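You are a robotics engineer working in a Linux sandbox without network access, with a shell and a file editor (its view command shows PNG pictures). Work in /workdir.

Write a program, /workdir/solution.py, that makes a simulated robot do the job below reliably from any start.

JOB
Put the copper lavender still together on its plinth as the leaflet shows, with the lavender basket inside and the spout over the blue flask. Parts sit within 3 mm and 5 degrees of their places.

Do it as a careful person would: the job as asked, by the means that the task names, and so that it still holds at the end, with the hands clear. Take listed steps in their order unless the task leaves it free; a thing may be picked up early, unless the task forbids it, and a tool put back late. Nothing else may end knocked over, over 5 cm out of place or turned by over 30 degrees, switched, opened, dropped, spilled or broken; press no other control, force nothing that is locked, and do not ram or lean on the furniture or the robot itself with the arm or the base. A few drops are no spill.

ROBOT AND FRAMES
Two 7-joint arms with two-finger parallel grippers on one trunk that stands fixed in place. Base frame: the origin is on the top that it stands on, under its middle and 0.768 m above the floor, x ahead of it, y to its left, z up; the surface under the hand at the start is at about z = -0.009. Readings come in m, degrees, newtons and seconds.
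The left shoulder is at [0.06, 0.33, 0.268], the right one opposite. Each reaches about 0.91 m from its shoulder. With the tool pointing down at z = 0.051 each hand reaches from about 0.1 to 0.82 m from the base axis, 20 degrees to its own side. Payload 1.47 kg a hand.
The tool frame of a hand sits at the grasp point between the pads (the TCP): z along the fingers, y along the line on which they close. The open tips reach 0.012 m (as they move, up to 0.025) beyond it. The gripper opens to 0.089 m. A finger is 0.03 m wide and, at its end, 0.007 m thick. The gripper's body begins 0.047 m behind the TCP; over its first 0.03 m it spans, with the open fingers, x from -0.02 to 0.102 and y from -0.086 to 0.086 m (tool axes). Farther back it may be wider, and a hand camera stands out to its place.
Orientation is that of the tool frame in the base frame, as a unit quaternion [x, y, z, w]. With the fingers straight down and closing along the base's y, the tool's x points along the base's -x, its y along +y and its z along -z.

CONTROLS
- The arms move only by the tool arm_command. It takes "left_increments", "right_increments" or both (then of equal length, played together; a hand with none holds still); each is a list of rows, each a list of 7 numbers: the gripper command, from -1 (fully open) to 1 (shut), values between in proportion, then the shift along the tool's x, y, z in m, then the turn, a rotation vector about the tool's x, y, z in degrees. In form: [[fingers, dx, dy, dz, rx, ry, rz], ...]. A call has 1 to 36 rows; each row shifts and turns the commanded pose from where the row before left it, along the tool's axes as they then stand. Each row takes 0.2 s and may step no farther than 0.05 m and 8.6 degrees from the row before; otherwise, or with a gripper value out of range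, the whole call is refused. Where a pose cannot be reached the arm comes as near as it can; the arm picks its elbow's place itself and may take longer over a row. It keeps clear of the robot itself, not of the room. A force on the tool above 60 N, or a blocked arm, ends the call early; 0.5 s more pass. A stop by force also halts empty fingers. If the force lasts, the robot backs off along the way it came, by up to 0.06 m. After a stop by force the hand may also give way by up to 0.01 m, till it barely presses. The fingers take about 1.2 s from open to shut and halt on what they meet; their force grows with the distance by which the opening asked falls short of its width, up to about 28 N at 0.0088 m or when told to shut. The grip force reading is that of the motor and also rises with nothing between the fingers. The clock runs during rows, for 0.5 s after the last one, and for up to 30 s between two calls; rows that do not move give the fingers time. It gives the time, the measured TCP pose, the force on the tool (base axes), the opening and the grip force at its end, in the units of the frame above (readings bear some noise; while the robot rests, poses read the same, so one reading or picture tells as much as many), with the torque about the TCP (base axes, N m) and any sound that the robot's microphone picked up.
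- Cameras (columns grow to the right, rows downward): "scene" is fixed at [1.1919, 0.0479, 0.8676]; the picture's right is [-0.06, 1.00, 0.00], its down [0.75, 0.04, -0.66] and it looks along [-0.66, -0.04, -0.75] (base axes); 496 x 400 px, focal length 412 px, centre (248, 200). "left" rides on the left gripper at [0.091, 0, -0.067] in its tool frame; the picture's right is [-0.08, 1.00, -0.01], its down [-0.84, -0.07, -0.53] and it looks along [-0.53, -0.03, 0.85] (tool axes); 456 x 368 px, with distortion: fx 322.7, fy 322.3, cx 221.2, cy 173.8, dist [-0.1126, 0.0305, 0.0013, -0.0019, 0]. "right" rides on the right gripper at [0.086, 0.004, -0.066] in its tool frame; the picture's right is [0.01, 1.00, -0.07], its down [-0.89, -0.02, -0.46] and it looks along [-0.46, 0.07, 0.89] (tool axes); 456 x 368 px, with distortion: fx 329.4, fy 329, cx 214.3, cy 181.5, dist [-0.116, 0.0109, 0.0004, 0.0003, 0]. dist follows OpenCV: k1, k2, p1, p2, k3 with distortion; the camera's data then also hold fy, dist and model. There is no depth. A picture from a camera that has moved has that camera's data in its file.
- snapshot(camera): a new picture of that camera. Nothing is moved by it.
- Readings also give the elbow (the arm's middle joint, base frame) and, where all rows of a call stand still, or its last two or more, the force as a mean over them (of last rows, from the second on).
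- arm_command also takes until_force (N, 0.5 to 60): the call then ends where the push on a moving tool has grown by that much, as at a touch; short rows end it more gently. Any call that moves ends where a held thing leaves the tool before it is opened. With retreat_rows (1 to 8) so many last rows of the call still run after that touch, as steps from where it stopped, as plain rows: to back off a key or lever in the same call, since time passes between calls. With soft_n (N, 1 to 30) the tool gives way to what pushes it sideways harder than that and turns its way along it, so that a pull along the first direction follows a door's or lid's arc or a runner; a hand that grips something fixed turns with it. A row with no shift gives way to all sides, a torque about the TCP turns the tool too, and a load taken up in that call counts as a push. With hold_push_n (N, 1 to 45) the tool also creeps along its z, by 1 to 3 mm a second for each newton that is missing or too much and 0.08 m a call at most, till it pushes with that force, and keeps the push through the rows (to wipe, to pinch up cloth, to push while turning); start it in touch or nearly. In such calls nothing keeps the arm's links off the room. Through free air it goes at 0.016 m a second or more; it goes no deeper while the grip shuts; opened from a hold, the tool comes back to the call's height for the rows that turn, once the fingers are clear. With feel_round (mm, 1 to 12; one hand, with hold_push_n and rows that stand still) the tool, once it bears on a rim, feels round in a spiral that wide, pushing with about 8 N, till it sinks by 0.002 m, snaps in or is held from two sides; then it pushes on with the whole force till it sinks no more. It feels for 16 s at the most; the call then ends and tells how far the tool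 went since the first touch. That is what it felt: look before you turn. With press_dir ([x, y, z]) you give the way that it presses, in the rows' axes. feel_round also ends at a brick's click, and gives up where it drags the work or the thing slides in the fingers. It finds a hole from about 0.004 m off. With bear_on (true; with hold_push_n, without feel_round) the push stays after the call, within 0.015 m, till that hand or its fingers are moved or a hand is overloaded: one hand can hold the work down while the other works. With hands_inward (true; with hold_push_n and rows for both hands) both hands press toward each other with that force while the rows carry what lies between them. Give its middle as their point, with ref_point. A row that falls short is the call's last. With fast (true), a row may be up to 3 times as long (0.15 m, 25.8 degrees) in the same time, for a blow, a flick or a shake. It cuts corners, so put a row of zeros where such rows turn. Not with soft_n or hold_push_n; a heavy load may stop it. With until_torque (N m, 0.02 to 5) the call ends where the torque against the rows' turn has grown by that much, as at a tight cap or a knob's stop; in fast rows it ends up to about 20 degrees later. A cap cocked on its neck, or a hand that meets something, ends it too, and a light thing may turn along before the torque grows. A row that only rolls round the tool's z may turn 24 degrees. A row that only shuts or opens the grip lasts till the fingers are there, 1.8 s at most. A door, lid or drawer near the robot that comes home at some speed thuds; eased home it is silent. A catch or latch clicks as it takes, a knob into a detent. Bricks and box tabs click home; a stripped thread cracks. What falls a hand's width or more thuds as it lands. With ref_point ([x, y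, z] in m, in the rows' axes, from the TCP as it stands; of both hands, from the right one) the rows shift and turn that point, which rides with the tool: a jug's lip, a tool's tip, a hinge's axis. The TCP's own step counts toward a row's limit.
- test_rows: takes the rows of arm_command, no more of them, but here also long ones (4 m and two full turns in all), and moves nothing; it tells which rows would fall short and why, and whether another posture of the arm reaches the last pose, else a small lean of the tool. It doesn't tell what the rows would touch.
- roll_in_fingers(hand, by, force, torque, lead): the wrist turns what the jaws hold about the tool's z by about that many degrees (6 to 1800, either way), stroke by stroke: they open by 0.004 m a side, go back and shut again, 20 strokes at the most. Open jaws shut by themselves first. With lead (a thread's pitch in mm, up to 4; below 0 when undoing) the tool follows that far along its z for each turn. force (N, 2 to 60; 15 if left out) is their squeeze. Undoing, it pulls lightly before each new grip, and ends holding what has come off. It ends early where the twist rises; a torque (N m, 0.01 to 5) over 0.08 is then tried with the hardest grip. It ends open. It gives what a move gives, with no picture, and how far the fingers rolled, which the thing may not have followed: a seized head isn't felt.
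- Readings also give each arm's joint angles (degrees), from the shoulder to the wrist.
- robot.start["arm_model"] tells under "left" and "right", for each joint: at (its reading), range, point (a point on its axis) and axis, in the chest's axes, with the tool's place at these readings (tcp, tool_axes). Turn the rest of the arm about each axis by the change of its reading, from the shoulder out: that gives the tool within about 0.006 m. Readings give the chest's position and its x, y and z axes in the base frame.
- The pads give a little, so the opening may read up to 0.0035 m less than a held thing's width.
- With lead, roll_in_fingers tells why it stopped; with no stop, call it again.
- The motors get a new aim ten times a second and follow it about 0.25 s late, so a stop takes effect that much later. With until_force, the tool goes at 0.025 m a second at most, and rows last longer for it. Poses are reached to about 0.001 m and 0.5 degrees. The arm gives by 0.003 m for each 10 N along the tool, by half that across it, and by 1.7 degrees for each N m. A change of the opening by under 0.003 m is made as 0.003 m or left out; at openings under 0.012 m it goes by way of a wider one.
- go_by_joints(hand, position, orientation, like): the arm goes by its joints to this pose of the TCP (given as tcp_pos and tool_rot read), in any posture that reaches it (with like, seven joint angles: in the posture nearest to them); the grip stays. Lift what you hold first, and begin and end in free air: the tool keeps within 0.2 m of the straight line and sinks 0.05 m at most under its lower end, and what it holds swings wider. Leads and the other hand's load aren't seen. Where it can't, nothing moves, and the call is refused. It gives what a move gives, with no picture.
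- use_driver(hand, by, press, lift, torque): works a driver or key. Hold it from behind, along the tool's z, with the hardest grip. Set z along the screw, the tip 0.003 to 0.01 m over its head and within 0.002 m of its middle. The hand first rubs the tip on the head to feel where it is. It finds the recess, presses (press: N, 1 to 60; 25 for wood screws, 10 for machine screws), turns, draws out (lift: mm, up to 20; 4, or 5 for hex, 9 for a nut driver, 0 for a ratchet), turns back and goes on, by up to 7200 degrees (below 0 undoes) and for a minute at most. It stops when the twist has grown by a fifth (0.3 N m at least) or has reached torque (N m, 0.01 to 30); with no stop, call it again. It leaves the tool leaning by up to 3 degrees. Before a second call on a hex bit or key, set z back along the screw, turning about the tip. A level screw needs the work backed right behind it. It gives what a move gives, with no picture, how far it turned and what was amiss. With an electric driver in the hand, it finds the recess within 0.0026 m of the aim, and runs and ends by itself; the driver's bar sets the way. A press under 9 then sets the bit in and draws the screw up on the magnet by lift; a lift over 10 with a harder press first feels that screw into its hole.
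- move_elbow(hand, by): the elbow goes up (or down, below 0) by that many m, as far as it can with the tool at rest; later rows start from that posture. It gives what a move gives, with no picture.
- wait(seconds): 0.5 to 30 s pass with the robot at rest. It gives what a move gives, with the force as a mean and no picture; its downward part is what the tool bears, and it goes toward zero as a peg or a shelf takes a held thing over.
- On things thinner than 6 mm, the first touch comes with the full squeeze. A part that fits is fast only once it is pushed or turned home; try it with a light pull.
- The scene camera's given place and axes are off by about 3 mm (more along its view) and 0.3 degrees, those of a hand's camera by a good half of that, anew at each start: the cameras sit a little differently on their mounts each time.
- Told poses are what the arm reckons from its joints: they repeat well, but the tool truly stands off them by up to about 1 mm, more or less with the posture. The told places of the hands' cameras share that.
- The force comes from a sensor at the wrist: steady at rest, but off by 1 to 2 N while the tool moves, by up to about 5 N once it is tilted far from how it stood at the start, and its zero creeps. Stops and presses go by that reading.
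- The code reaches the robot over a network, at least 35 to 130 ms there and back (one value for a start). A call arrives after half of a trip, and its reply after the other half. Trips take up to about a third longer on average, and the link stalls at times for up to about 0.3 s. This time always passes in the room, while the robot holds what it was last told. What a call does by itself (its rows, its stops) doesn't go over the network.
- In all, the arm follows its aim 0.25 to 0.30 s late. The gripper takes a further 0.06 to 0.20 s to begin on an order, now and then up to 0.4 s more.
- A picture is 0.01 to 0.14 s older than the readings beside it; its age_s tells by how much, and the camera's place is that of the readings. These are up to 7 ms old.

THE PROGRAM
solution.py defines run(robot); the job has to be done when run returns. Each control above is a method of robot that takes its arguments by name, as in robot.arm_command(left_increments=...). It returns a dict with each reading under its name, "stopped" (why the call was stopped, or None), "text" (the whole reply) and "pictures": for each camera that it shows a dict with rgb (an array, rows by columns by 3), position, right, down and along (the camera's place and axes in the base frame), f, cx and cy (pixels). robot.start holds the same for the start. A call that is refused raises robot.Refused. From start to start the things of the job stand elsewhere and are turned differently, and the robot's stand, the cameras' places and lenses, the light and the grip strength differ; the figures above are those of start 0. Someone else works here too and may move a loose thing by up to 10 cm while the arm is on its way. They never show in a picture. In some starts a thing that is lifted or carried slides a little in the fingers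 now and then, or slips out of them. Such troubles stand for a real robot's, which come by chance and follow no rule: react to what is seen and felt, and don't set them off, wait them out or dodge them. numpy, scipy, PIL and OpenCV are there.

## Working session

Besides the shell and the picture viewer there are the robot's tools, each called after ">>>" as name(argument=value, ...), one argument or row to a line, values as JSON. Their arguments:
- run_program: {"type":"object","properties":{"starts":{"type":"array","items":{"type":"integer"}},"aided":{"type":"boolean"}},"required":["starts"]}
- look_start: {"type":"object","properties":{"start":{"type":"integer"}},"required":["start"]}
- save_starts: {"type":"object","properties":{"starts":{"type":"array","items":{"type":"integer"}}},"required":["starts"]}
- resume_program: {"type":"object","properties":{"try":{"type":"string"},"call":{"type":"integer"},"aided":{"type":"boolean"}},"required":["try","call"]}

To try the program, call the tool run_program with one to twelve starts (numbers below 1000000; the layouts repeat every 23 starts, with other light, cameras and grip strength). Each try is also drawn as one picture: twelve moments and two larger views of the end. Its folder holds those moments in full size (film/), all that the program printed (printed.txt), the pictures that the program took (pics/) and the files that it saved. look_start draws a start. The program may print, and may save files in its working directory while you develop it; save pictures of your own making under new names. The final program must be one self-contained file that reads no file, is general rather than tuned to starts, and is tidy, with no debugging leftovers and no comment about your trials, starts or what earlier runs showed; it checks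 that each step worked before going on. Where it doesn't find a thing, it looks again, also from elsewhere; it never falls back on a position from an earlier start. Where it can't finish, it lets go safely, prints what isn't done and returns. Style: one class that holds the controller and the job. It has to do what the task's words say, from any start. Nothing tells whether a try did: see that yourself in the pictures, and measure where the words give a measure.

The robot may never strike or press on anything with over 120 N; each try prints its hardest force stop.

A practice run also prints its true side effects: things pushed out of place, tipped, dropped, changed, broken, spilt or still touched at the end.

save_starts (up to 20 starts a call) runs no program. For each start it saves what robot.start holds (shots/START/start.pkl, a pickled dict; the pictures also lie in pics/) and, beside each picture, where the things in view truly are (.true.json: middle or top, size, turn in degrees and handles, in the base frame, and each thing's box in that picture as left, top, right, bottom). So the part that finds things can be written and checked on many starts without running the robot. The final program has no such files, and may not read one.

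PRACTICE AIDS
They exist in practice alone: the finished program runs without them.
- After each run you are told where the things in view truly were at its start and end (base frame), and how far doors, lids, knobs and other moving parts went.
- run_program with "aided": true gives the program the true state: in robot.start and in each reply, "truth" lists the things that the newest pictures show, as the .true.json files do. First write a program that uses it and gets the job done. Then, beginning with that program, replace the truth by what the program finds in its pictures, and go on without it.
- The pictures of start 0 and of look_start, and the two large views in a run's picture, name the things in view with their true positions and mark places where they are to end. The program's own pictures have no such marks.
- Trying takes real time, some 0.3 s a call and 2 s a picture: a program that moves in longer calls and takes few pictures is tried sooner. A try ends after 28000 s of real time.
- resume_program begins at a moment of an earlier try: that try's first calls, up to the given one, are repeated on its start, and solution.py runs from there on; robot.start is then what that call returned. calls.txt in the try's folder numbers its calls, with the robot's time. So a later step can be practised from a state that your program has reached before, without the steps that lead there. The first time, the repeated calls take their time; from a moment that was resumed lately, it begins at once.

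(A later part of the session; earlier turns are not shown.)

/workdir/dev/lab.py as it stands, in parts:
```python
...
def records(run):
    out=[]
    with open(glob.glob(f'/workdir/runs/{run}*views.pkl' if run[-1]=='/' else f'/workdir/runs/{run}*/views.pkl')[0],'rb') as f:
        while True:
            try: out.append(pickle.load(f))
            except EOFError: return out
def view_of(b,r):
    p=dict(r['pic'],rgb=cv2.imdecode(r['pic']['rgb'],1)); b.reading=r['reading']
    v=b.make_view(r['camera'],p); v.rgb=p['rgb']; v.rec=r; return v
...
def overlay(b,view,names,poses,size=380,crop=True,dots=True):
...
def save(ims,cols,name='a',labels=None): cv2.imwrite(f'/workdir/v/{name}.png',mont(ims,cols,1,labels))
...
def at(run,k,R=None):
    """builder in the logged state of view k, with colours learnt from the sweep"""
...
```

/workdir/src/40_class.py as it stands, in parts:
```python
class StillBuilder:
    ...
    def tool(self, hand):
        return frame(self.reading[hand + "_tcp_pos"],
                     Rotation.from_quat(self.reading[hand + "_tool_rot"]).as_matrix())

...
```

```bash
cd /workdir && cat dev/lab.py && cat src/41_seeing.py src/42_finding.py
```

```text
"""offline lab: loads the program's source and logged views"""
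from util import *
import glob,time
np.set_printoptions(precision=2,suppress=True,linewidth=170)
exec(''.join(open(f).read() for f in sorted(glob.glob('/workdir/src/*.py'))))
NAMES={'spirit burner':'burner','iron fire ring':'fire ring','copper boiler':'boiler','copper column':'column','lavender basket':'basket','onion dome':'dome','blue essence flask':'flask','cooling pot':'cooling pot','cooling coil':'coil','swan neck pipe':'pipe','still plinth':'station','leaflet':'leaflet'}
def tpose(t):
    n=NAMES[t['name']]; P=frame(t['centre'])@turn('z',t['yaw'])
    if n=='leaflet': return P@frame([0,-t['size'][1]/2,-t['size'][2]/2])@turn('x',-LEAFLET_LEAN)
    return P@frame([-(t['size'][0]-t['size'][1])/2 if n=='cooling pot' else 0,0,-t['size'][2]/2])
def builder(st=0):
    return StillBuilder(SimpleNamespace(start=start(st)))
def records(run):
    out=[]
    with open(glob.glob(f'/workdir/runs/{run}*views.pkl' if run[-1]=='/' else f'/workdir/runs/{run}*/views.pkl')[0],'rb') as f:
        while True:
            try: out.append(pickle.load(f))
            except EOFError: return out
def view_of(b,r):
    p=dict(r['pic'],rgb=cv2.imdecode(r['pic']['rgb'],1)); b.reading=r['reading']
    v=b.make_view(r['camera'],p); v.rgb=p['rgb']; v.rec=r; return v
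def tscale(T):
    return np.array(scales({t['name']:t for t in T.values()}))
def overlay(b,view,names,poses,size=380,crop=True,dots=True):
    P=[];W=[]
    for n in names:
        pts,tg=b.seen_outline(view,n,poses)[:2]
        if len(pts)<3: continue
        pl,px,nr=b.drawn(view,n,poses[n],pts,tg); P.append(px); W.append(nearest_edges(view,px,nr,0.8)[1])
    if not P: P=[np.array([[0,0],view.size])]; W=[np.zeros(2)]
    P=np.vstack(P); W=np.concatenate(W)
    lo,hi=(P.min(0)-8,P.max(0)+8) if crop is True else (np.zeros(2),view.size*1.) if crop is False else crop
    c=(lo+hi)/2; k=size/(hi-lo).max(); s=-1 if view.camera!='scene' else 1
    M=np.array([[s*k,0,size/2-s*k*c[0]],[0,s*k,size/2-s*k*c[1]]])
    im=cv2.warpAffine((255*(view.rgb[:,:,::-1]/255.)**0.75).astype(np.uint8),M,(size,size),flags=cv2.INTER_CUBIC)
    for p,w in zip(P@M[:,:2].T+M[:,2],W if dots else []): cv2.circle(im,tuple(np.int32(p*16)),14,(0,255,0) if w>0.4 else (255,0,255),-1,cv2.LINE_AA,4)
    return im
def around(view,pt,r):
    c=project(view,pt); h=r*view.focal[0]/np.linalg.norm(pt-view.pose[:3,3]); return (c-h,c+h)
def save(ims,cols,name='a',labels=None): cv2.imwrite(f'/workdir/v/{name}.png',mont(ims,cols,1,labels))
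def err(b,n,P,T):
    if n not in T: return np.zeros(5)
    t=T[n]
    if n=='leaflet': c=b.middle(n,P)
    else: c=moved(P@b.size_of(n),[22.27 if n=='cooling pot' else 0,0,t['size'][2]/2/MM/b.scale[1]])
    return np.r_[(c-t['centre'])*1000,tilt_of(P)-t['tilt'],(yaw_of(P)-t['yaw']+180)%360-180 if n not in PARTS or n in KEYED else 0]
def calibrated():
    for s,st in zip((1,3,6,7,9,10),pickle.load(open('/workdir/dev/calib.pkl','rb'))):
        R=records('009_start%d/'%s); b=builder(s); b.scale=st[1]; b.start=s
        for h in HANDS: b.mount_fix[h]=frame(st[2][h][:3])@turn_about(np.zeros(3),st[2][h][3:])
        V=[view_of(b,r) for r in R[2:]]; T={**R[-1]['truth'],**R[2]['truth']}
        b.poses={n:tpose(t) for n,t in T.items()}; b.learn_colours([v for v in V if v.rec['tag'] in('scene','mid')])
        yield b,V,T
def at(run,k,R=None):
    """builder in the logged state of view k, with colours learnt from the sweep"""
    R=R or records(run+'/'); b=builder(0); r=R[k]
    b.poses,b.scale,b.mount_fix,b.placed=dict(r['poses']),r['scale'],r['fix'],r['placed']
    b.held=r['held'] and SimpleNamespace(**r['held'])
    for x in R[:2]: b.mounts[x['camera']]=view_of(b,x).told; b.mounts[x['camera']]=inverse(b.tool(x['camera']))@b.mounts[x['camera']]
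    b.learn_colours([view_of(b,x) for x in R[2:10]]); b.reading=r['reading']; vars(b).update(r.get('more',{}))
    return b,R
    # ------------------------------------------------------------ seeing

    def make_view(self, camera, picture):
        axes = np.array([picture["right"], picture["down"], picture["along"]]).T
        told = frame(picture["position"], Rotation.from_matrix(axes).as_matrix())
        rgb = picture["rgb"]
        return SimpleNamespace(
            camera=camera, told=told, pose=told @ self.mount_fix[camera],
            focal=np.array([picture["f"], picture.get("fy", picture["f"])]),
            centre=np.array([picture["cx"], picture["cy"]]) - 0.5,
            dist=picture.get("dist", np.zeros(5)), size=np.array(rgb.shape[1::-1]),
            edges=edge_field(rgb), colours=log_colours(rgb), paints=None, slack=np.zeros(3),
            hands=[(self.tool(hand), self.opening(hand)) for hand in HANDS],
            robot=np.vstack([self.trunk * [1, 1, 1, 0.8]]
                            + [arm_balls(self.arms[hand], self.joints(hand))[0] * [1, 1, 1, 1.3]
                               for hand in HANDS if hand != camera]))

    def size_of(self, name):
        """The matrix that takes a model's nominal mm to metres."""
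        wide, high = (1, 1) if name == "leaflet" else self.scale
        return np.diag([wide * MM, wide * MM, high * MM, 1])

    def unhidden(self, view, points, poses):
        """Which points are in the picture and not behind the robot or one of the posed things."""
        eye = view.pose[:3, 3]
        shown = in_frame(view, project(view, points))
        centres, radii = view.robot[:, :3] - eye, view.robot[:, 3]
        passing = unit(points - eye) @ centres.T
        shown &= ~np.any((np.sum(centres ** 2, 1) - passing ** 2 < radii ** 2) & (passing > 0)
                         & (passing < np.linalg.norm(points - eye, axis=1, keepdims=True)), 1)
        for hand, (tool, opening) in zip(HANDS, view.hands):
            boxes = hand_boxes(opening)[3 if hand == view.camera else 0:]
            local, local_eye = moved(inverse(tool), points), moved(inverse(tool), eye)
            enter, leave = ray_span(boxes[:, None, 0] - MM, boxes[:, None, 1] + MM,
                                    local, local_eye - local)
            shown &= ~np.any(enter < np.minimum(leave, 1), 0)
        for name, pose in poses.items():
            back = inverse(pose @ self.size_of(name))
            shown[shown] = ~hidden_by(SHAPES[name], moved(back, points[shown]), moved(back, eye))
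        return shown

    def seen_outline(self, view, name, poses, pieces=None):
        """The visible outline of a thing as points and tangents in its own model."""
        model = poses[name] @ self.size_of(name)
        eye = moved(inverse(model), view.pose[:3, 3])
        step = 3 * np.linalg.norm(eye - [0, 0, 40]) / view.focal[0]
        points, tangents, outward = outline(pieces or SHAPES[name], eye, step)
        shown = self.unhidden(view, moved(model, points + 0.7 * outward), poses)
        shown &= np.abs(np.sum(tangents * unit(eye - points), 1)) < 0.95
        return points[shown], tangents[shown]

    def drawn(self, view, name, pose, points, tangents):
        """An outline's points in the base frame, their pixels and their normals in the picture."""
        model = pose @ self.size_of(name)
        places = moved(model, points)
        pixels = project(view, places)
        ahead = unit(project(view, moved(model, points + 0.1 * tangents)) - pixels)
        return places, pixels, ahead[:, ::-1] * [1, -1]

    def fit(self, views, guesses, spreads=(4, 2.5, 1.5, 1, 0.8), anchors=(), slack=0.3 * MM,
            calibrate=False):
        """Lays the outlines of things on the edges of several pictures at once.

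        guesses maps a name to (pose, doubt), doubt being the 6 x 6 covariance of a shift and
        a turn about the thing's middle. Anchors are things that stay where they are known to
        be, and each camera may stand off its place by about slack. With calibrate, the size of
        the kit and the cameras' mounts are fitted too.
        """
        poses = {**self.poses, **{name: pose for name, (pose, _) in guesses.items()}}
        blocks = {name: doubt for name, (_, doubt) in guesses.items()}
        blocks.update({k: np.eye(3) * slack ** 2 for k in range(len(views))})
        if calibrate:
            blocks["scale"] = np.eye(2) * 0.04 ** 2
            for camera in {view.camera for view in views}:
                loose = 2 if camera == "scene" else 1
                blocks[camera] = doubt_of(1.5 * loose, 2 * loose, 0.2 * loose, 0.2 * loose)
        ends = np.cumsum([len(block) for block in blocks.values()])
        slot = {key: slice(end - len(block), end) for (key, block), end in zip(blocks.items(), ends)}
        prior, total = np.zeros((ends[-1], ends[-1])), np.zeros(ends[-1])
        for key, block in blocks.items():
            prior[slot[key], slot[key]] = inverse(block)

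        def place_cameras():
            for k, view in enumerate(views):
                view.slack = total[slot[k]].copy()
                view.pose = frame(view.slack) @ view.told @ self.mount_fix[view.camera]

        place_cameras()
        for stage, spread in enumerate(spreads):
            if stage % 2 == 0:
                lines = {(k, name): self.seen_outline(view, name, poses)
                         for k, view in enumerate(views) for name in (*guesses, *anchors)}
            for _ in range(3):
                stiffness, pull = prior.copy(), -prior @ total
                for (k, name), (points, tangents) in lines.items():
                    if len(points) < 5:
                        continue
                    view, pose = views[k], poses[name]
                    places, pixels, normals = self.drawn(view, name, pose, points, tangents)
                    offset, trust = nearest_edges(view, pixels, normals, spread)
                    nudged = project(view, places + 1e-5 * np.eye(3)[:, None])
                    rate = np.sum((nudged - pixels) * normals, 2).T / 1e-5
                    rows = np.zeros((len(points), len(total)))
                    rows[:, slot[k]] = -rate
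                    if name in guesses:
                        lever = places - self.middle(name, pose)
                        rows[:, slot[name]] = np.hstack([rate, np.cross(lever, rate)])
                    if calibrate:
                        stretch = (rate @ pose[:3, :3]) * points * MM
                        rows[:, slot["scale"]] = stretch @ [[1, 0], [1, 0], [0, 1]]
                        twist, axes = np.cross(places - view.pose[:3, 3], rate), view.pose[:3, :3]
                        rows[:, slot[view.camera]] = -np.hstack([rate @ axes, twist @ axes])
                    weighted = rows.T * trust / spread ** 2
                    stiffness += weighted @ rows
                    pull += weighted @ offset
                step = np.linalg.solve(stiffness, pull)
                total += step
                for name in guesses:
                    shift, rotvec = step[slot[name]].reshape(2, 3)
                    pivot = self.middle(name, poses[name])
                    poses[name] = frame(shift) @ turn_about(pivot, rotvec) @ poses[name]
                if calibrate:
                    self.scale = self.scale + step[slot["scale"]]
                    for camera in {view.camera for view in views}:
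                        shift, rotvec = step[slot[camera]].reshape(2, 3)
                        self.mount_fix[camera] @= frame(shift) @ turn_about(np.zeros(3), rotvec)
                place_cameras()
        return {name: poses[name] for name in guesses}

    def middle(self, name, pose):
        return moved(pose @ self.size_of(name), [0, 0, HEIGHT[name] / 2])

    # ------------------------------------------------------------ finding

    def spot_station(self, views):
        """A first pose for the station, from the cool board lying on the warm table."""
        cell, ticks = 0.005, np.arange(-1.0, 1.3, 0.005)
        plan = grid(ticks, ticks, [0.005]).reshape(len(ticks), len(ticks), 3)
        warming = np.zeros((*plan.shape[:2], 2), np.float32)
        for view in views:
            warmth = cv2.GaussianBlur(sample(view.colours[..., 0], project(view, plan)), (0, 0), 1.5)
            slope = np.dstack(np.gradient(warmth))
            seen = self.unhidden(view, plan.reshape(-1, 3), {}).reshape(plan.shape[:2])
            seen = cv2.erode(np.uint8(seen), np.ones((9, 9), np.uint8))[..., None]
            warming += seen * slope / (np.linalg.norm(slope, axis=2, keepdims=True) + 0.04)
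        warming = cv2.GaussianBlur(warming, (0, 0), 1.5)
        local = grid(*[np.arange(-105, 106) * cell / MM] * 2, [0])
        best = (-np.inf, None)
        for yaw in range(0, 360, 3):
            places = moved(turn("z", -yaw), local)
            warm = np.float32((beyond(BOARD, places) > 0) | (beyond(PLINTH, places) < 0))
            match = sum(cv2.filter2D(warming[..., axis], -1, kernel)
                        for axis, kernel in enumerate(np.gradient(warm.reshape(211, 211))))
            if match.max() > best[0]:
                best = (match.max(), frame(plan.reshape(-1, 3)[match.argmax()]) @ turn("z", yaw))
        return best[1]

    def learn_colours(self, views):
        """Takes each camera's colour cast from the board."""
        places = grid(np.arange(-410, 411, 10), np.arange(-190, 100, 10), [0])
        points = moved(self.poses["station"] @ self.size_of("station"), places)
        for camera in {view.camera for view in views}:
            board = [sample(view.colours, project(view, points))[self.unhidden(view, points, self.poses)]
                     for view in views if view.camera == camera]
            self.casts[camera] = np.median(np.vstack([*board, self.casts[camera]]), 0)

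    def paint_at(self, view, points, paints):
        """How well the picture shows the expected paints at rows of points."""
        if view.paints is None:
            view.paints = paint_shares(view.colours - self.casts[view.camera])
        pixels, shares = project(view, points), np.zeros(points.shape[:-1])
        for paint in set(paints):
            shares[:, paints == paint] = sample(view.paints[paint], pixels[:, paints == paint])
        return shares.mean(1)

    def likeness(self, name, views, poses, count=90):
        """For each pose, the share of the thing's paints seen within its outline and around it."""
        inner, paints, outer = (column[:count] for column in probes(name))
        models = np.asarray(poses) @ self.size_of(name)
        middles = models[:, :3] @ [0, 0, HEIGHT[name] / 2, 1]
        shares, counts = np.zeros((2, len(models))), np.zeros(len(models))
        for view in views:
            shown = self.unhidden(view, middles, {})
            counts += shown
            for share, points in zip(shares, (inner, outer)) if shown.any() else ():
                places = points @ models[shown, :3, :3].transpose(0, 2, 1) + models[shown, None, :3, 3]
                share[shown] += self.paint_at(view, places, paints)
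        return shares / (counts + 0.3)

    def ground(self, places):
        """The points of table, board or plinth at places given in the station's nominal mm."""
        places = np.array(places, float)
        places[:, 2] = np.select([beyond(PLINTH, places) < 0, beyond(BOARD, places) < 0],
                                 [DECK_Z, 0], BOARD.low[2])
        return moved(self.poses["station"] @ self.size_of("station"), places)

    def likely_spots(self, name, views, near):
        """The spots on or about the board above which the pictures show a thing's colour."""
        if name == "leaflet":
            return self.ground(grid(np.arange(-600, 601, 12), np.arange(150, 500, 12), [0]))
        spots = self.ground(grid(np.arange(-650, 651, 7), np.arange(-320, 450, 7), [0]))
        spots = spots[(spots[:, 0] > 0.05) & (ball_gap(spots + 0.04 * UP, self.trunk) > 0.01)]
        if near is not None:
            spots = spots[np.linalg.norm((spots - near)[:, :2], axis=1) < 0.16]
        shares, counts = np.zeros((2, len(spots)))
        points = spots[:, None] + grid((-12, 0, 12), (-12, 0, 12), (8, 35)) * MM * (
            (4, 4, 1) if name in ("fire ring", "pipe") else (2, 2, 1) if name == "coil" else 1)
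        for view in views:
            shown = self.unhidden(view, spots + 0.02 * UP, {})
            counts += shown
            if shown.any():
                shares[shown] += self.paint_at(view, points[shown], np.full(18, SHAPES[name][0].paint))
        return spots[np.argsort(-shares / (counts + 0.3))[:5000 if name == "pipe" else 2200]]

    def candidates(self, name, views, spots, upset):
        """The few poses over the spots at which the pictures' colours best fit a thing."""
        taken = [self.middle(other, pose) for other, pose in self.poses.items()
                 if other in PARTS and other not in (name, "pipe")] + self.decoys
        found = []
        for attitude in attitudes(name, upset):
            poses = self.resting(name, frame(axes=self.poses["station"][:3, :3]) @ attitude, spots)
            for count, kept in ((10, 300), (30, 80), (90, 40)):
                within, around = self.likeness(name, views, poses, count)
                merit = within - around * (0.8 if count > 10 else 0.3)
                order = np.argsort(-merit)[:kept]
                poses, merit = poses[order], merit[order]
            found += zip(merit, poses)
        chosen = []
        for _, pose in sorted(found, key=lambda option: -option[0]):
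            middle = self.middle(name, pose)
            close = [other for other in chosen if np.linalg.norm(middle - self.middle(name, other)) < 0.03]
            if (len(close) < 6 and all(angle_between(pose, other) > 25 for other in close)
                    and all(np.linalg.norm((middle - other)[:2]) > 0.03 for other in taken)):
                chosen.append(pose)
            if len(chosen) == (12 if upset else 6):
                break
        return chosen

    def agreement(self, name, views, pose, pieces=None, spread=0.7):
        """How well each visible point of a thing's outline lies on an edge."""
        shares = [np.zeros(1)]
        for view in views:
            lines = self.seen_outline(view, name, {**self.poses, name: pose}, pieces)
            if len(lines[0]):
                shares.append(on_edges(view, *self.drawn(view, name, pose, *lines)[1:], spread))
        return np.concatenate(shares)

    def spun(self, name, views, pose):
        """A round part's pose, turned about its axis until its pointer lies on edges.

        The coil's lead-in only stands out from its shiny turns when seen nearly along the axis.
        """
        if name == "coil":
            middle = self.middle(name, pose)
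            views = [view for view in views if unit(view.pose[:3, 3] - middle) @ pose[:3, 2] > 0.86] or views
        for yaws in (np.arange(0, 360, 4), np.arange(-4, 4.5, 1)):
            pose = max((pose @ turn("z", yaw) for yaw in yaws), key=lambda spun: np.sum(
                self.agreement(name, views, spun, [POINTERS[name]], 1.2) - 0.2))
        return pose

    def match(self, name, views, pose, doubt, spin=False, **options):
        """Fits a thing from a guess. Quality runs from 0 to 1; evidence grows with the outline."""
        views = [view for view in views if in_frame(view, project(view, self.middle(name, pose)), -20)]
        pose = self.fit(views, {name: (pose, doubt)}, (6, 4, 2.5, 1.5, 1, 0.7), **options)[name]
        if spin and name in POINTERS:
            pose = self.spun(name, views, pose)
            pose = self.fit(views, {name: (pose, doubt_of(2, 2, 2, 0.5))}, (1, 0.7), **options)[name]
        shares = self.agreement(name, views, pose) * min(1, self.likeness(name, views, [pose])[0, 0] / 0.2)
        fineness = sum(view.focal[0] / np.linalg.norm((view.pose - pose)[:3, 3]) for view in views)
        return SimpleNamespace(pose=pose, quality=shares.sum() / (len(shares) + 5),
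                               evidence=np.sum(shares - POOR_MATCH) / (fineness + 300))

    def possible(self, name, pose):
        """Whether a part can be there: not sunk into the top, nor through another part's wall."""
        if name not in PARTS:
            return True
        points = self.points_of(name, pose)[::3]
        for other in set(PARTS) & set(self.poses) - {name}:
            theirs = self.points_of(other, self.poses[other])[::3]
            if min(share_within(other, moved(inverse(self.poses[other] @ self.size_of(other)), points)),
                   share_within(name, moved(inverse(pose @ self.size_of(name)), theirs))) > 0.06:
                return False
        return np.mean(points[:, 2] < self.ground(self.in_station(points))[:, 2] - 6 * MM) < 0.01

    def unexplained(self, view, name):
        """A copy of a view in which the edges of all other known things are faint."""
        kept = np.ones(view.edges.shape[:2], np.float32)
        others = {other: pose for other, pose in self.poses.items() if other != name}
        for other, pose in others.items():
            _, pixels, normals = self.drawn(view, other, pose, *self.seen_outline(view, other, others))
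            dashes = pixels[:, None] + np.array([-2, 2])[:, None] * normals[:, None, ::-1] * [1, -1]
            cv2.polylines(kept, np.int32(dashes * 8), False, 0.05, 2, shift=3)
        return SimpleNamespace(**{**vars(view), "edges": view.edges * kept[..., None]})

    def search(self, name, views, near=None):
        """The best match for a thing in any attitude: anywhere, or else near a point."""
        views = [self.unexplained(view, name) for view in views]
        spots = self.likely_spots(name, views, near)
        guesses = self.candidates(name, views, spots, True)
        if name in PARTS:
            guesses += self.candidates(name, views, spots, False) + [self.place_of(name)]
        if name == "pipe":
            guesses.append(self.on_station(PIPE_REST))

        def merit(match):
            upright = 1.4 if tilt_of(match.pose) < 35 else 1
            return self.possible(name, match.pose) * max(match.evidence, 1e-5) * match.quality * upright

        best = max((self.match(name, views, pose, doubt_of(6, 3, 12, 12)) for pose in guesses), key=merit)
        best = self.match(name, views, best.pose, doubt_of(3, 2, 3, 3), spin=True)
        best.quality *= self.possible(name, best.pose)
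        return best
```

```bash
cd /workdir && sed -n 1,387p src/10_shapes.py
```

```text
# ---------------------------------------------------------------- shapes
# In mm at nominal size, with the origin under the middle of the foot.

def lathe(paint, profile, at=(0, 0), lines="creases"):
    """A turned piece; its closed (radius, height) profile runs anticlockwise.

    lines tells what to look for in pictures: all "creases", the "contour" or just the "flanks".
    """
    profile = np.array(profile, float)
    radius, top = profile.max(0)
    solid = np.zeros((int(top * 4) + 4, int(radius * 4) + 4), np.uint8)
    cv2.fillPoly(solid, [np.int32(profile * 4)], 1)
    at = np.array([*at, 0.0])
    return SimpleNamespace(kind="lathe", paint=paint, profile=profile, at=at, solid=solid > 0,
                           lines=lines, low=at + [-radius, -radius, profile[:, 1].min()],
                           high=at + [radius, radius, top])


def tube(paint, radius, path):
    return SimpleNamespace(kind="tube", paint=paint, radius=radius, path=np.array(path, float))


def box(paint, low, high):
    return SimpleNamespace(kind="box", paint=paint, low=np.array(low, float),
                           high=np.array(high, float))


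def sleeve(paint, inner, outer, foot, top, **options):
    return lathe(paint, [(inner, foot), (outer, foot), (outer, top), (inner, top)], **options)


def seat(x, inner, outer, foot, top):
    """A low brass rim with a chamfer inside."""
    return lathe("brass", [(inner, foot), (outer, foot), (outer, top), (inner + 1.5, top),
                           (inner, top - 1.5)], (x, 0), "contour")


def curve(*knots):
    """A smooth run of points through the knots."""
    length = np.r_[0, np.cumsum(np.linalg.norm(np.diff(knots, axis=0), axis=1))]
    between = np.interp(np.arange(0, len(knots) - 0.9, 0.5), np.arange(len(knots)), length)
    return list(CubicSpline(length, knots)(between))


def helix(radius, degrees, foot, top):
    """A run of points that rises anticlockwise through that angle and ends on the x axis."""
    angles = np.radians(np.linspace(-degrees, 0, 25))
    return list(np.c_[radius * np.cos(angles), radius * np.sin(angles), np.linspace(foot, top, 25)])


FIRE_X, STAND_X, FLASK_X = -91.2, 43.2, 120.0
DECK_Z, STAND_Z = 16.3, 84.1
PIPE_HALF = 67.2
BOARD = box("slate", (-430.6, -210.3, -11.7), (430.6, 114.0, 0))
PLINTH = box("wood", (-157.1, -66.15, 0), (157.1, 66.15, DECK_Z))
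PIPE_REST = (28.7, -153.5, 3.7)
PEGS = [(PIPE_REST[0] + side * PIPE_HALF, PIPE_REST[1]) for side in (-1, 1)]
LEAFLET_LEAN = 31.0

# The spout and the coil's lead-in show which way these otherwise round parts are turned.
POINTERS = {
    "cooling pot": tube("brass", 3, [(37, 0, 18), (70, 0, 14.2), (75, 0, 13.4), (76.9, 0, 10),
                                     (76.9, 0, 4)]),
    "coil": tube("copper", 2.7, [(28.9, 0.5, 55.4), (24.9, 12, 55.1), (10.9, 10, 62), (0, 0, 67.9)]),
}

SHAPES = {
    "station": [
        BOARD, PLINTH,
        seat(FIRE_X, 25.1, 27.4, DECK_Z, 22.6),
        seat(FIRE_X, 48.0, 50.8, DECK_Z, 23.4),
        seat(FLASK_X, 20.5, 22.7, DECK_Z, 22.6),
        seat(STAND_X, 37.8, 40.9, STAND_Z, 89.5),
        lathe("wood", [(0, DECK_Z), (26.6, DECK_Z), (14.3, 25), (14.3, 72), (40.9, 78.3),
                       (40.9, STAND_Z), (0, STAND_Z)], (STAND_X, 0), "contour"),
        sleeve("wood", 7.3, 12.1, 0, 66.9, at=PEGS[0]),
        sleeve("wood", 7.3, 12.1, 0, 14.6, at=PEGS[1])],
    "leaflet": [box("paper", (-210, 0, 0), (210, 2, 299))],
    "burner": [
        lathe("brass", [(0, 0), (23.9, 0), (23.9, 18.1), (6.8, 21.1), (6.8, 29.1), (0, 29.1)]),
        sleeve("paper", 0, 3.1, 29.1, 34.2, lines="contour")],
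    "fire ring": [sleeve("iron", 43.1, 46.1, 0, 51.8, lines="contour")],
    "boiler": [
        lathe("copper", [(0, 0), (41, 0), (41, 7),
                         *curve((46.8, 7), (51.8, 17), (53.3, 29), (49.2, 42), (39.8, 53), (28.2, 60.5)),
                         (28.2, 77.1), (25.5, 77.1), (25.5, 57.8), (49, 30), (36, 3), (0, 3)])],
    "column": [
        lathe("copper", [(0, 0), (22.8, 0), (22.8, 10.3), (27.4, 10.3), (27.4, 55), (28.3, 60),
                         (28.3, 64), (25.6, 64), (23.6, 59), (23.6, 12.5), (0, 12.5)])],
    "basket": [
        sleeve("lavender", 0, 22.55, 0, 31.5, lines="contour"),
        lathe("brass", [(0, 31.5), (2.5, 31.5), (2.5, 46.5), (6.3, 49.5), (6.3, 62.9), (5, 65.4),
                        (0, 65.4)], lines="contour")],
    "dome": [
        lathe("copper", [(0, 0), (22.7, 0), (22.7, 11.5),
                         *curve((29, 11.5), (34.2, 20), (36, 29), (31.2, 40), (19.1, 51), (10.9, 60)),
                         (11, 76.7), (8.5, 76.7), (5.8, 73.4), (5.8, 64), (0, 64)])],
    "flask": [
        lathe("blue", [(0, 0), (18.9, 0), (18.9, 27.5), (11.2, 37.4), (12, 47.4), (8.2, 47.4),
                       (8.2, 20), (0, 20)])],
    "cooling pot": [
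        lathe("copper", [(0, 0), (36.2, 0), (36.2, 62), (37.4, 68), (37.4, 71.6), (34.5, 71.6),
                         (34.1, 2.3), (0, 2.3)]),
        POINTERS["cooling pot"]],
    "coil": [
        sleeve("copper", 26.9, 31.5, 0, 46, lines="flanks"),
        tube("copper", 2.7, helix(28.9, 320, 47, 55.4)),
        tube("copper", 2.7, [(0, 0, 67.9), (0, 0, 98)]),
        lathe("brass", [(0, 95.8), (10.9, 100.8), (10.9, 115.5), (8.4, 115.5), (5.8, 112),
                        (5.8, 100.2), (0, 100.2)]),
        POINTERS["coil"]],
    "pipe": [
        tube("copper", 5.3, [(-PIPE_HALF, 0, 52),
                             *curve((-PIPE_HALF, 0, 70), (-66.4, 0, 82), (-61.2, 0, 90.4), (-49, 0, 96)),
                             *curve((55, 0, 75.1), (63.9, 0, 68), (67.7, 0, 55), (PIPE_HALF, 0, 30)),
                             (PIPE_HALF, 0, 0)])],
}


def profile_sides(piece):
    """Start, end and outward normal of each side of a lathe's profile."""
    start, end = piece.profile, np.roll(piece.profile, -1, 0)
    return start, end, unit(end - start)[:, ::-1] * [1, -1]


def swept(pairs, angles):
    """(radius, height) pairs carried round the z axis."""
    radius, height = np.asarray(pairs, float).T
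    return np.stack(np.broadcast_arrays(radius * np.cos(angles), radius * np.sin(angles), height), -1)


def round_angles(radius, step):
    return np.linspace(0, 2 * np.pi, max(6, round(2 * np.pi * radius / step)), endpoint=False)


def lathe_outline(piece, eye, step):
    eye = eye - piece.at
    reach, bearing = max(np.hypot(*eye[:2]), 1e-6), np.arctan2(eye[1], eye[0])
    starts, ends, normals = profile_sides(piece)
    for start, end, normal, before in zip(starts, ends, normals, np.roll(normals, 1, 0)):
        if start[0] > 0 and piece.lines != "flanks":
            angles = round_angles(start[0], step)
            across, rise = reach * np.cos(angles - bearing) - start[0], eye[2] - start[1]
            faces = [side[0] * across + side[1] * rise > 0 for side in (before, normal)]
            creased = piece.lines == "creases" and before @ normal < 0.85
            angles = angles[faces[0] | faces[1] if creased else faces[0] ^ faces[1]]
            yield (swept(start, angles) + piece.at, swept((1, 0), angles + np.pi / 2),
                   swept(unit(before + normal), angles))
        if abs(normal[0]) > 1e-3:
            cosine = (start[0] - normal[1] * (eye[2] - start[1]) / normal[0]) / reach
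            if abs(cosine) < 1:
                for angle in bearing + np.arccos(cosine) * np.array([-1, 1]):
                    yield (swept(along_line(start, end, step), angle) + piece.at,
                           swept(unit(end - start), angle), swept(normal, angle))


def tube_outline(piece, eye, step):
    points, tangents = along_path(piece.path, step)
    sideways = unit(np.cross(tangents, eye - points))
    for out in (sideways, -sideways):
        yield points + piece.radius * out, tangents, out


def box_outline(piece, eye, step):
    middle, half = (piece.low + piece.high) / 2, (piece.high - piece.low) / 2
    for axis, way in enumerate(np.eye(3)):
        for signs in grid((-1, 1), (-1, 1)):
            out = np.insert(signs, axis, 0)
            if np.any(out * (eye - middle) > half):
                edge = middle + out * half
                yield along_line(edge - way * half, edge + way * half, 2 * step), way, unit(out)


def outline(pieces, eye, step):
    """Points, tangents and outward normals of the edges that may show from the eye."""
    tracers = {"lathe": lathe_outline, "tube": tube_outline, "box": box_outline}
    runs = [np.broadcast_arrays(*run) for piece in pieces
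            for run in tracers[piece.kind](piece, eye, step)]
    return [np.vstack(column) for column in zip(*runs)]


def piece_skin(piece, step):
    if piece.kind == "lathe":
        for start, end, normal in zip(*profile_sides(piece)):
            for pair in along_line(start, end, step) if start[0] + end[0] > 0 else ():
                angles = round_angles(pair[0], step)
                yield swept(pair, angles) + piece.at, swept(normal, angles)
    elif piece.kind == "tube":
        points, tangents = along_path(piece.path, step)
        across = np.linalg.svd(tangents[:, None])[2][:, 1:]
        for way in swept((1, 0), round_angles(piece.radius, step))[:, :2]:
            yield points + piece.radius * way @ across, way @ across
    else:
        ticks = [np.linspace(a, b, int((b - a) / step / 2) + 2) for a, b in zip(piece.low, piece.high)]
        for axis, way in enumerate(np.eye(3)):
            for end, out in ((0, -way), (-1, way)):
                yield grid(*ticks[:axis], ticks[axis][[end]], *ticks[axis + 1:]), out


def skin(pieces, step):
    """Points all over the pieces, with their normals and paints."""
    runs = [(*np.broadcast_arrays(*run), np.full(len(run[0]), piece.paint))
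            for piece in pieces for run in piece_skin(piece, step)]
    return [np.concatenate(column) for column in zip(*runs)]


SKINS = {name: skin(pieces, 4.0) for name, pieces in SHAPES.items()}
HEIGHT = {name: points[:, 2].max() for name, (points, _, _) in SKINS.items()}


@cache
def probes(name):
    """Points just within a thing, their paints, and points just off it, in a shuffled order."""
    points, normals, paints = SKINS[name]
    if name == "leaflet":
        on_rim = normals[:, 1] == 0
        points, normals, paints = points[on_rim], 3 * normals[on_rim], paints[on_rim]
    outward = np.sum(normals * unit(points - [0, 0, HEIGHT[name] / 2]), 1) > -0.2
    chosen = np.random.default_rng(0).permutation(np.flatnonzero(outward | (name == "pipe")))[:90]
    return (points - 1.5 * normals)[chosen], paints[chosen], (points + 7 * normals)[chosen]


@cache
def attitudes(name, upset):
    """The ways a thing may be turned on a top: standing, or else leaning, lying or upended."""
    yaws = [turn("z", yaw) for yaw in range(0, 360, 10 if name in ("pipe", "leaflet") else 20)]
    if not upset:
        return yaws if name == "pipe" else [np.eye(4)]
    if name == "leaflet":
        return [yaw @ turn("x", -LEAFLET_LEAN) for yaw in yaws]
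    if name == "pipe":
        return [yaw @ turn("x", tip) for yaw in yaws for tip in (-90, -55, 55, 90)]
    return ([yaw @ turn("y", 20) for yaw in yaws[::3]] + [yaw @ turn("y", 50) for yaw in yaws[::2]]
            + [yaw @ turn("y", tip) for yaw in yaws for tip in (85, 115)] + [turn("y", 180)])


def beyond(piece, places):
    """How far places lie outside of a box's footprint; below zero within it."""
    return np.maximum(piece.low - places, places - piece.high)[..., :2].max(-1)


def share_within(name, places):
    """The share of places, given in a part's model, that lie well within its round hull."""
    within = np.zeros(len(places), bool)
    for piece in (piece for piece in SHAPES[name] if piece.kind == "lathe"):
        radii = np.max(piece.solid * np.arange(piece.solid.shape[1]), 1) / 4
        girths = [np.interp(places[:, 2] + dz, np.arange(len(radii)) / 4, radii, 0, 0) for dz in (-3, 3)]
        within |= np.hypot(*places[:, :2].T) < np.minimum(*girths) - 1.5
    return within.mean()


def ray_span(low, high, points, rays):
    """How far along each ray it enters and leaves a box; it misses where enter > leave."""
    rays = np.where(np.abs(rays) < 1e-9, 1e-9, rays)
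    a, b = (low - points) / rays, (high - points) / rays
    return np.minimum(a, b).max(-1).clip(0), np.maximum(a, b).min(-1)


def hidden_by(pieces, points, eye):
    """Which points the pieces hide from the eye. Thin tubes hide nothing."""
    rays = unit(eye - points)
    hidden = np.zeros(len(points), bool)
    for piece in pieces:
        if piece.kind == "tube":
            continue
        top = piece.high - (3 * UP if piece.kind == "box" else 0)
        enter, leave = ray_span(piece.low, top, points, rays)
        hit = np.flatnonzero((enter < leave) & ~hidden)
        if piece.kind == "lathe" and len(hit):
            far = np.linspace(enter[hit], leave[hit], int((leave - enter)[hit].max() / 1.5) + 2)
            x, y, z = (points[hit, k] - piece.at[k] + far * rays[hit, k] for k in range(3))
            column = np.minimum(np.hypot(x, y) * 4, piece.solid.shape[1] - 1)
            hit = hit[piece.solid[(z * 4).astype(int), column.astype(int)].any(0)]
        hidden[hit] = True
    return hidden


def finger_tip(opening):
    """How far the finger tips reach beyond the TCP; they swing on 55 mm links."""
    return np.sqrt(0.055 ** 2 - (opening / 2 - 0.009) ** 2) - 0.030


def hand_boxes(opening):
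    """Low and high corners, in the tool frame, of boxes that enclose a hand."""
    tip, pad = finger_tip(opening), opening / 2
    boxes = [((-0.024, -0.058, -0.077), (0.024, 0.058, -0.047)),
             ((-0.042, -0.058, -0.170), (0.042, 0.058, -0.077)),
             ((0.0, -0.030, -0.120), (0.120, 0.030, -0.050))]
    for thickness, back, front in ((0.007, tip - 0.009, tip), (0.012, tip - 0.04, tip - 0.009),
                                   (0.028, tip - 0.055, tip - 0.04), (0.05, -0.08, tip - 0.055)):
        outer = min(pad + thickness, 0.086)
        boxes += [((-0.0155, pad, back), (0.0155, outer, front)),
                  ((-0.0155, -outer, back), (0.0155, -pad, front))]
    return np.array(boxes)


@cache
def hand_skin(opening_mm):
    """Points on a hand in its tool frame, closest together on the fingers."""
    steps = (6, 8, 8, 2, 2, 3, 3, 5, 5, 6, 6)
    return MM * np.vstack([skin([box("hand", *corners / MM)], step)[0]
                           for corners, step in zip(hand_boxes(opening_mm * MM), steps)])


# ---------------------------------------------------------------- the job's data

def grip(width, height, depth, floor, lean, cost=0.0, spare=16, at=(0, 0), yaws=range(0, 360, 15),
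         askew=np.eye(4)):
    """A family of grasps, in the part's nominal mm.

    The pads close on that width at that height, depth back from their tips, which stay above
    floor. The hand may lean by so many degrees about its closing line and comes in with spare
    more than the width. It may be turned by any of the yaws about the part's axis, or about
    an axis that is askew to it.
    """
    return SimpleNamespace(width=width, height=height, depth=depth, floor=floor, lean=lean,
                           cost=cost, spare=spare, at=at, yaws=yaws, askew=askew)


def by_the_ends(length):
    """Grasps from foot to top, for a part that lies with its side against something."""
    return grip(length, length / 2, 5, -np.inf, 180, cost=4, yaws=(0, 180), askew=turn("x", 90))


def by_the_tube(x, z, slope):
    """Grasps with the very tips from all round a stretch of the pipe, for when it has fallen."""
    return grip(10.6, z, 4.2, -np.inf, 120, cost=6, at=(x, 0), askew=turn("y", slope))


def to_pass_on(grasp):
    """Whether a grasp of the pipe is on its long leg, from the side and with the camera below."""
    return grasp.tool[0, 3] > 0.055 and abs(grasp.tool[1, 2]) > 0.75 and grasp.tool[2, 0] < 0


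def to_take_over(grasp):
    """Whether a grasp of the pipe is from above, leaning away from its long leg."""
    return grasp.tool[0, 2] > 0.3 and abs(grasp.tool[1, 2]) < 0.01 and grasp.tool[0, 3] < 0


def part(x, z, on, sink, *grips):
    """Where a part belongs, what it rests on, how far it goes down into that and how to take it."""
    return SimpleNamespace(place=(x, 0, z), on=on, sink=sink, grips=grips)


SEAT_Z = DECK_Z + 1.2
BOILER_Z = SEAT_Z + 43.2
COLUMN_Z = BOILER_Z + 65.4
POT_Z = STAND_Z + 0.8
COIL_Z = POT_Z + 3.8

# In the leaflet's order.
PARTS = {
    "burner": part(FIRE_X, SEAT_Z, "station", 6, grip(47.4, 13.5, 4.5, 9, 130)),
    "fire ring": part(FIRE_X, SEAT_Z, "station", 35, grip(5.9, 40, 14, 22, 45, at=(0, 43.3))),
    "boiler": part(FIRE_X, BOILER_Z, "fire ring", 9, grip(55.8, 69, 7, 62, 110)),
    "column": part(FIRE_X, COLUMN_Z, "boiler", 12, grip(55.8, 46, 14, 20, 130)),
    "basket": part(FIRE_X, COLUMN_Z + 15, "column", 50,
                   grip(13.3, 60, 5.5, 54.5, 30), grip(45, 18, 8, 4, 130, cost=3), by_the_ends(65.4)),
    "dome": part(FIRE_X, COLUMN_Z + 53, "column", 26,
                 grip(21.5, 69, 7, 61.5, 30), grip(72, 29, 9, 14, 130, cost=3), by_the_ends(76.7)),
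    "flask": part(FLASK_X, SEAT_Z, "station", 6, grip(37.5, 20, 8, 9, 130), by_the_ends(47.4)),
    "cooling pot": part(STAND_X, POT_Z, "station", 6,
                        grip(72.5, 54, 14, 28, 130, yaws=range(60, 301, 15))),
    "coil": part(STAND_X, COIL_Z, "cooling pot", 69,
                 grip(21.6, 108, 9, 80, 45), grip(62, 30, 10, 4, 130, cost=3)),
    "pipe": part(FIRE_X + PIPE_HALF, COIL_Z + 100.6, "coil", 18,
                 grip(10.6, 86, 10, 60, 30, spare=24, yaws=(0, 180)),
                 by_the_tube(PIPE_HALF, 45, 0), by_the_tube(-25, 91.2, 101.4), by_the_tube(25, 81.1, 101.4)),
}
KEYED = ("cooling pot", "coil", "pipe")

# Once the second part is seen in its place, it answers for the first, which it hides or rests on.
COVERED_BY = {"burner": "boiler", "fire ring": "boiler", "boiler": "column", "column": "dome",
              "basket": "dome", "coil": "pipe"}
ALLOWED_SHIFT, ALLOWED_ANGLE = 3 * MM, 5.0

# The plainest things come first, so that they are not mistaken for the others.
SEARCH_ORDER = ("leaflet", "flask", "basket", "burner", "fire ring", "boiler", "cooling pot", "dome",
                "coil", "column", "pipe")

# How a part may have shifted in the fingers: mm downward, and degrees about their closing line.
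SLIDES = [(0, 0), (6, 0), (13, 0), (0, -12), (0, 12), (-8, 0), (0, -28), (0, 28)]

# Where a part that will not go down into its seat is tried next, in mm from the aim.
NUDGES = [(0, 0), (0, 0), (2, 0), (-2, 0), (0, 2), (0, -2), (3, 3), (-3, -3), (3, -3), (-3, 3)]
```

```bash
cd /workdir/dev && cat > /tmp/t1.py <<'EOF'
from lab import *
R=records('015_start10/')
ims=[];labs=[]
for k in (122,123,264,265,266,268):
    b,_=at('015_start10',k,R); v=view_of(b,R[k])
    n='flask' if k<200 else 'pipe'
    poses=dict(b.poses)
    if b.held: poses[n]=b.tool(b.held.hand)@b.held.grip
    print(k,R[k]['camera'],R[k]['tag'],n in poses)
    ims.append(overlay(b,v,[n],poses,400,crop=k<200)); labs.append(str(k))
save(ims,3,labels=labs)
EOF
PYTHONPATH=. python3 /tmp/t1.py
```

```text
Traceback (most recent call last):
  File "/tmp/t1.py", line 1, in <module>
    from lab import *
  File "/workdir/dev/lab.py", line 2, in <module>
    from util import *
  File "/workdir/dev/util.py", line 1, in <module>
    import json,pickle,cv2,numpy as np,sys
ModuleNotFoundError: No module named 'cv2'
```

View /workdir/v/a.png

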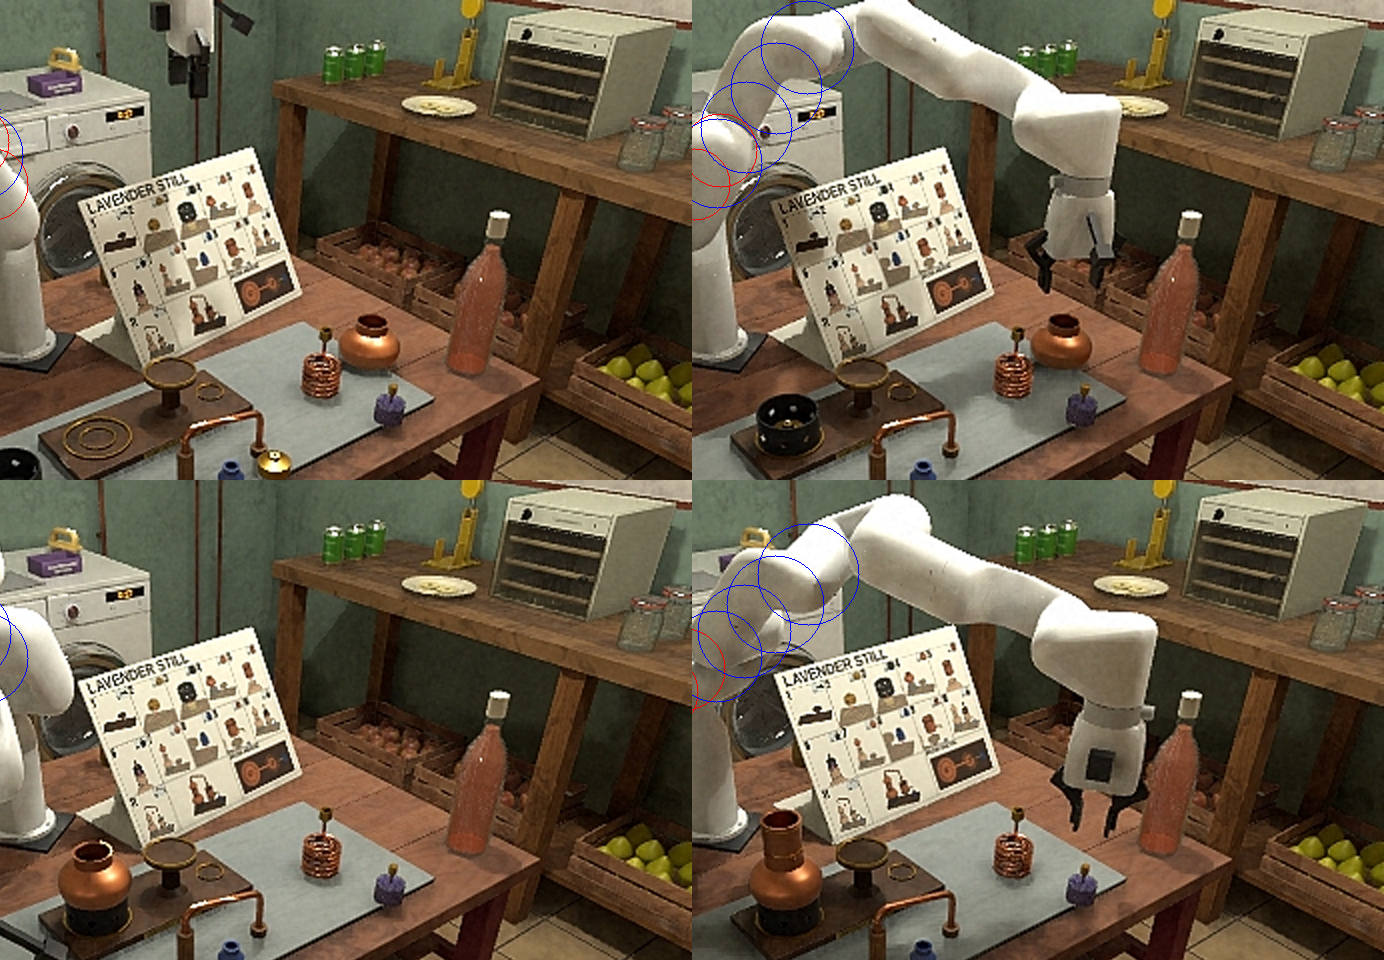

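```bash
cd /workdir/dev && cp /tmp/t1.py t1.py && python3 t1.py
```

```text
122 right inspect:flask True
123 right inspect:flask True
264 left see_held:pipe True
265 right side_view:pipe True
266 left see_held:pipe True
268 right side_view:pipe True
```

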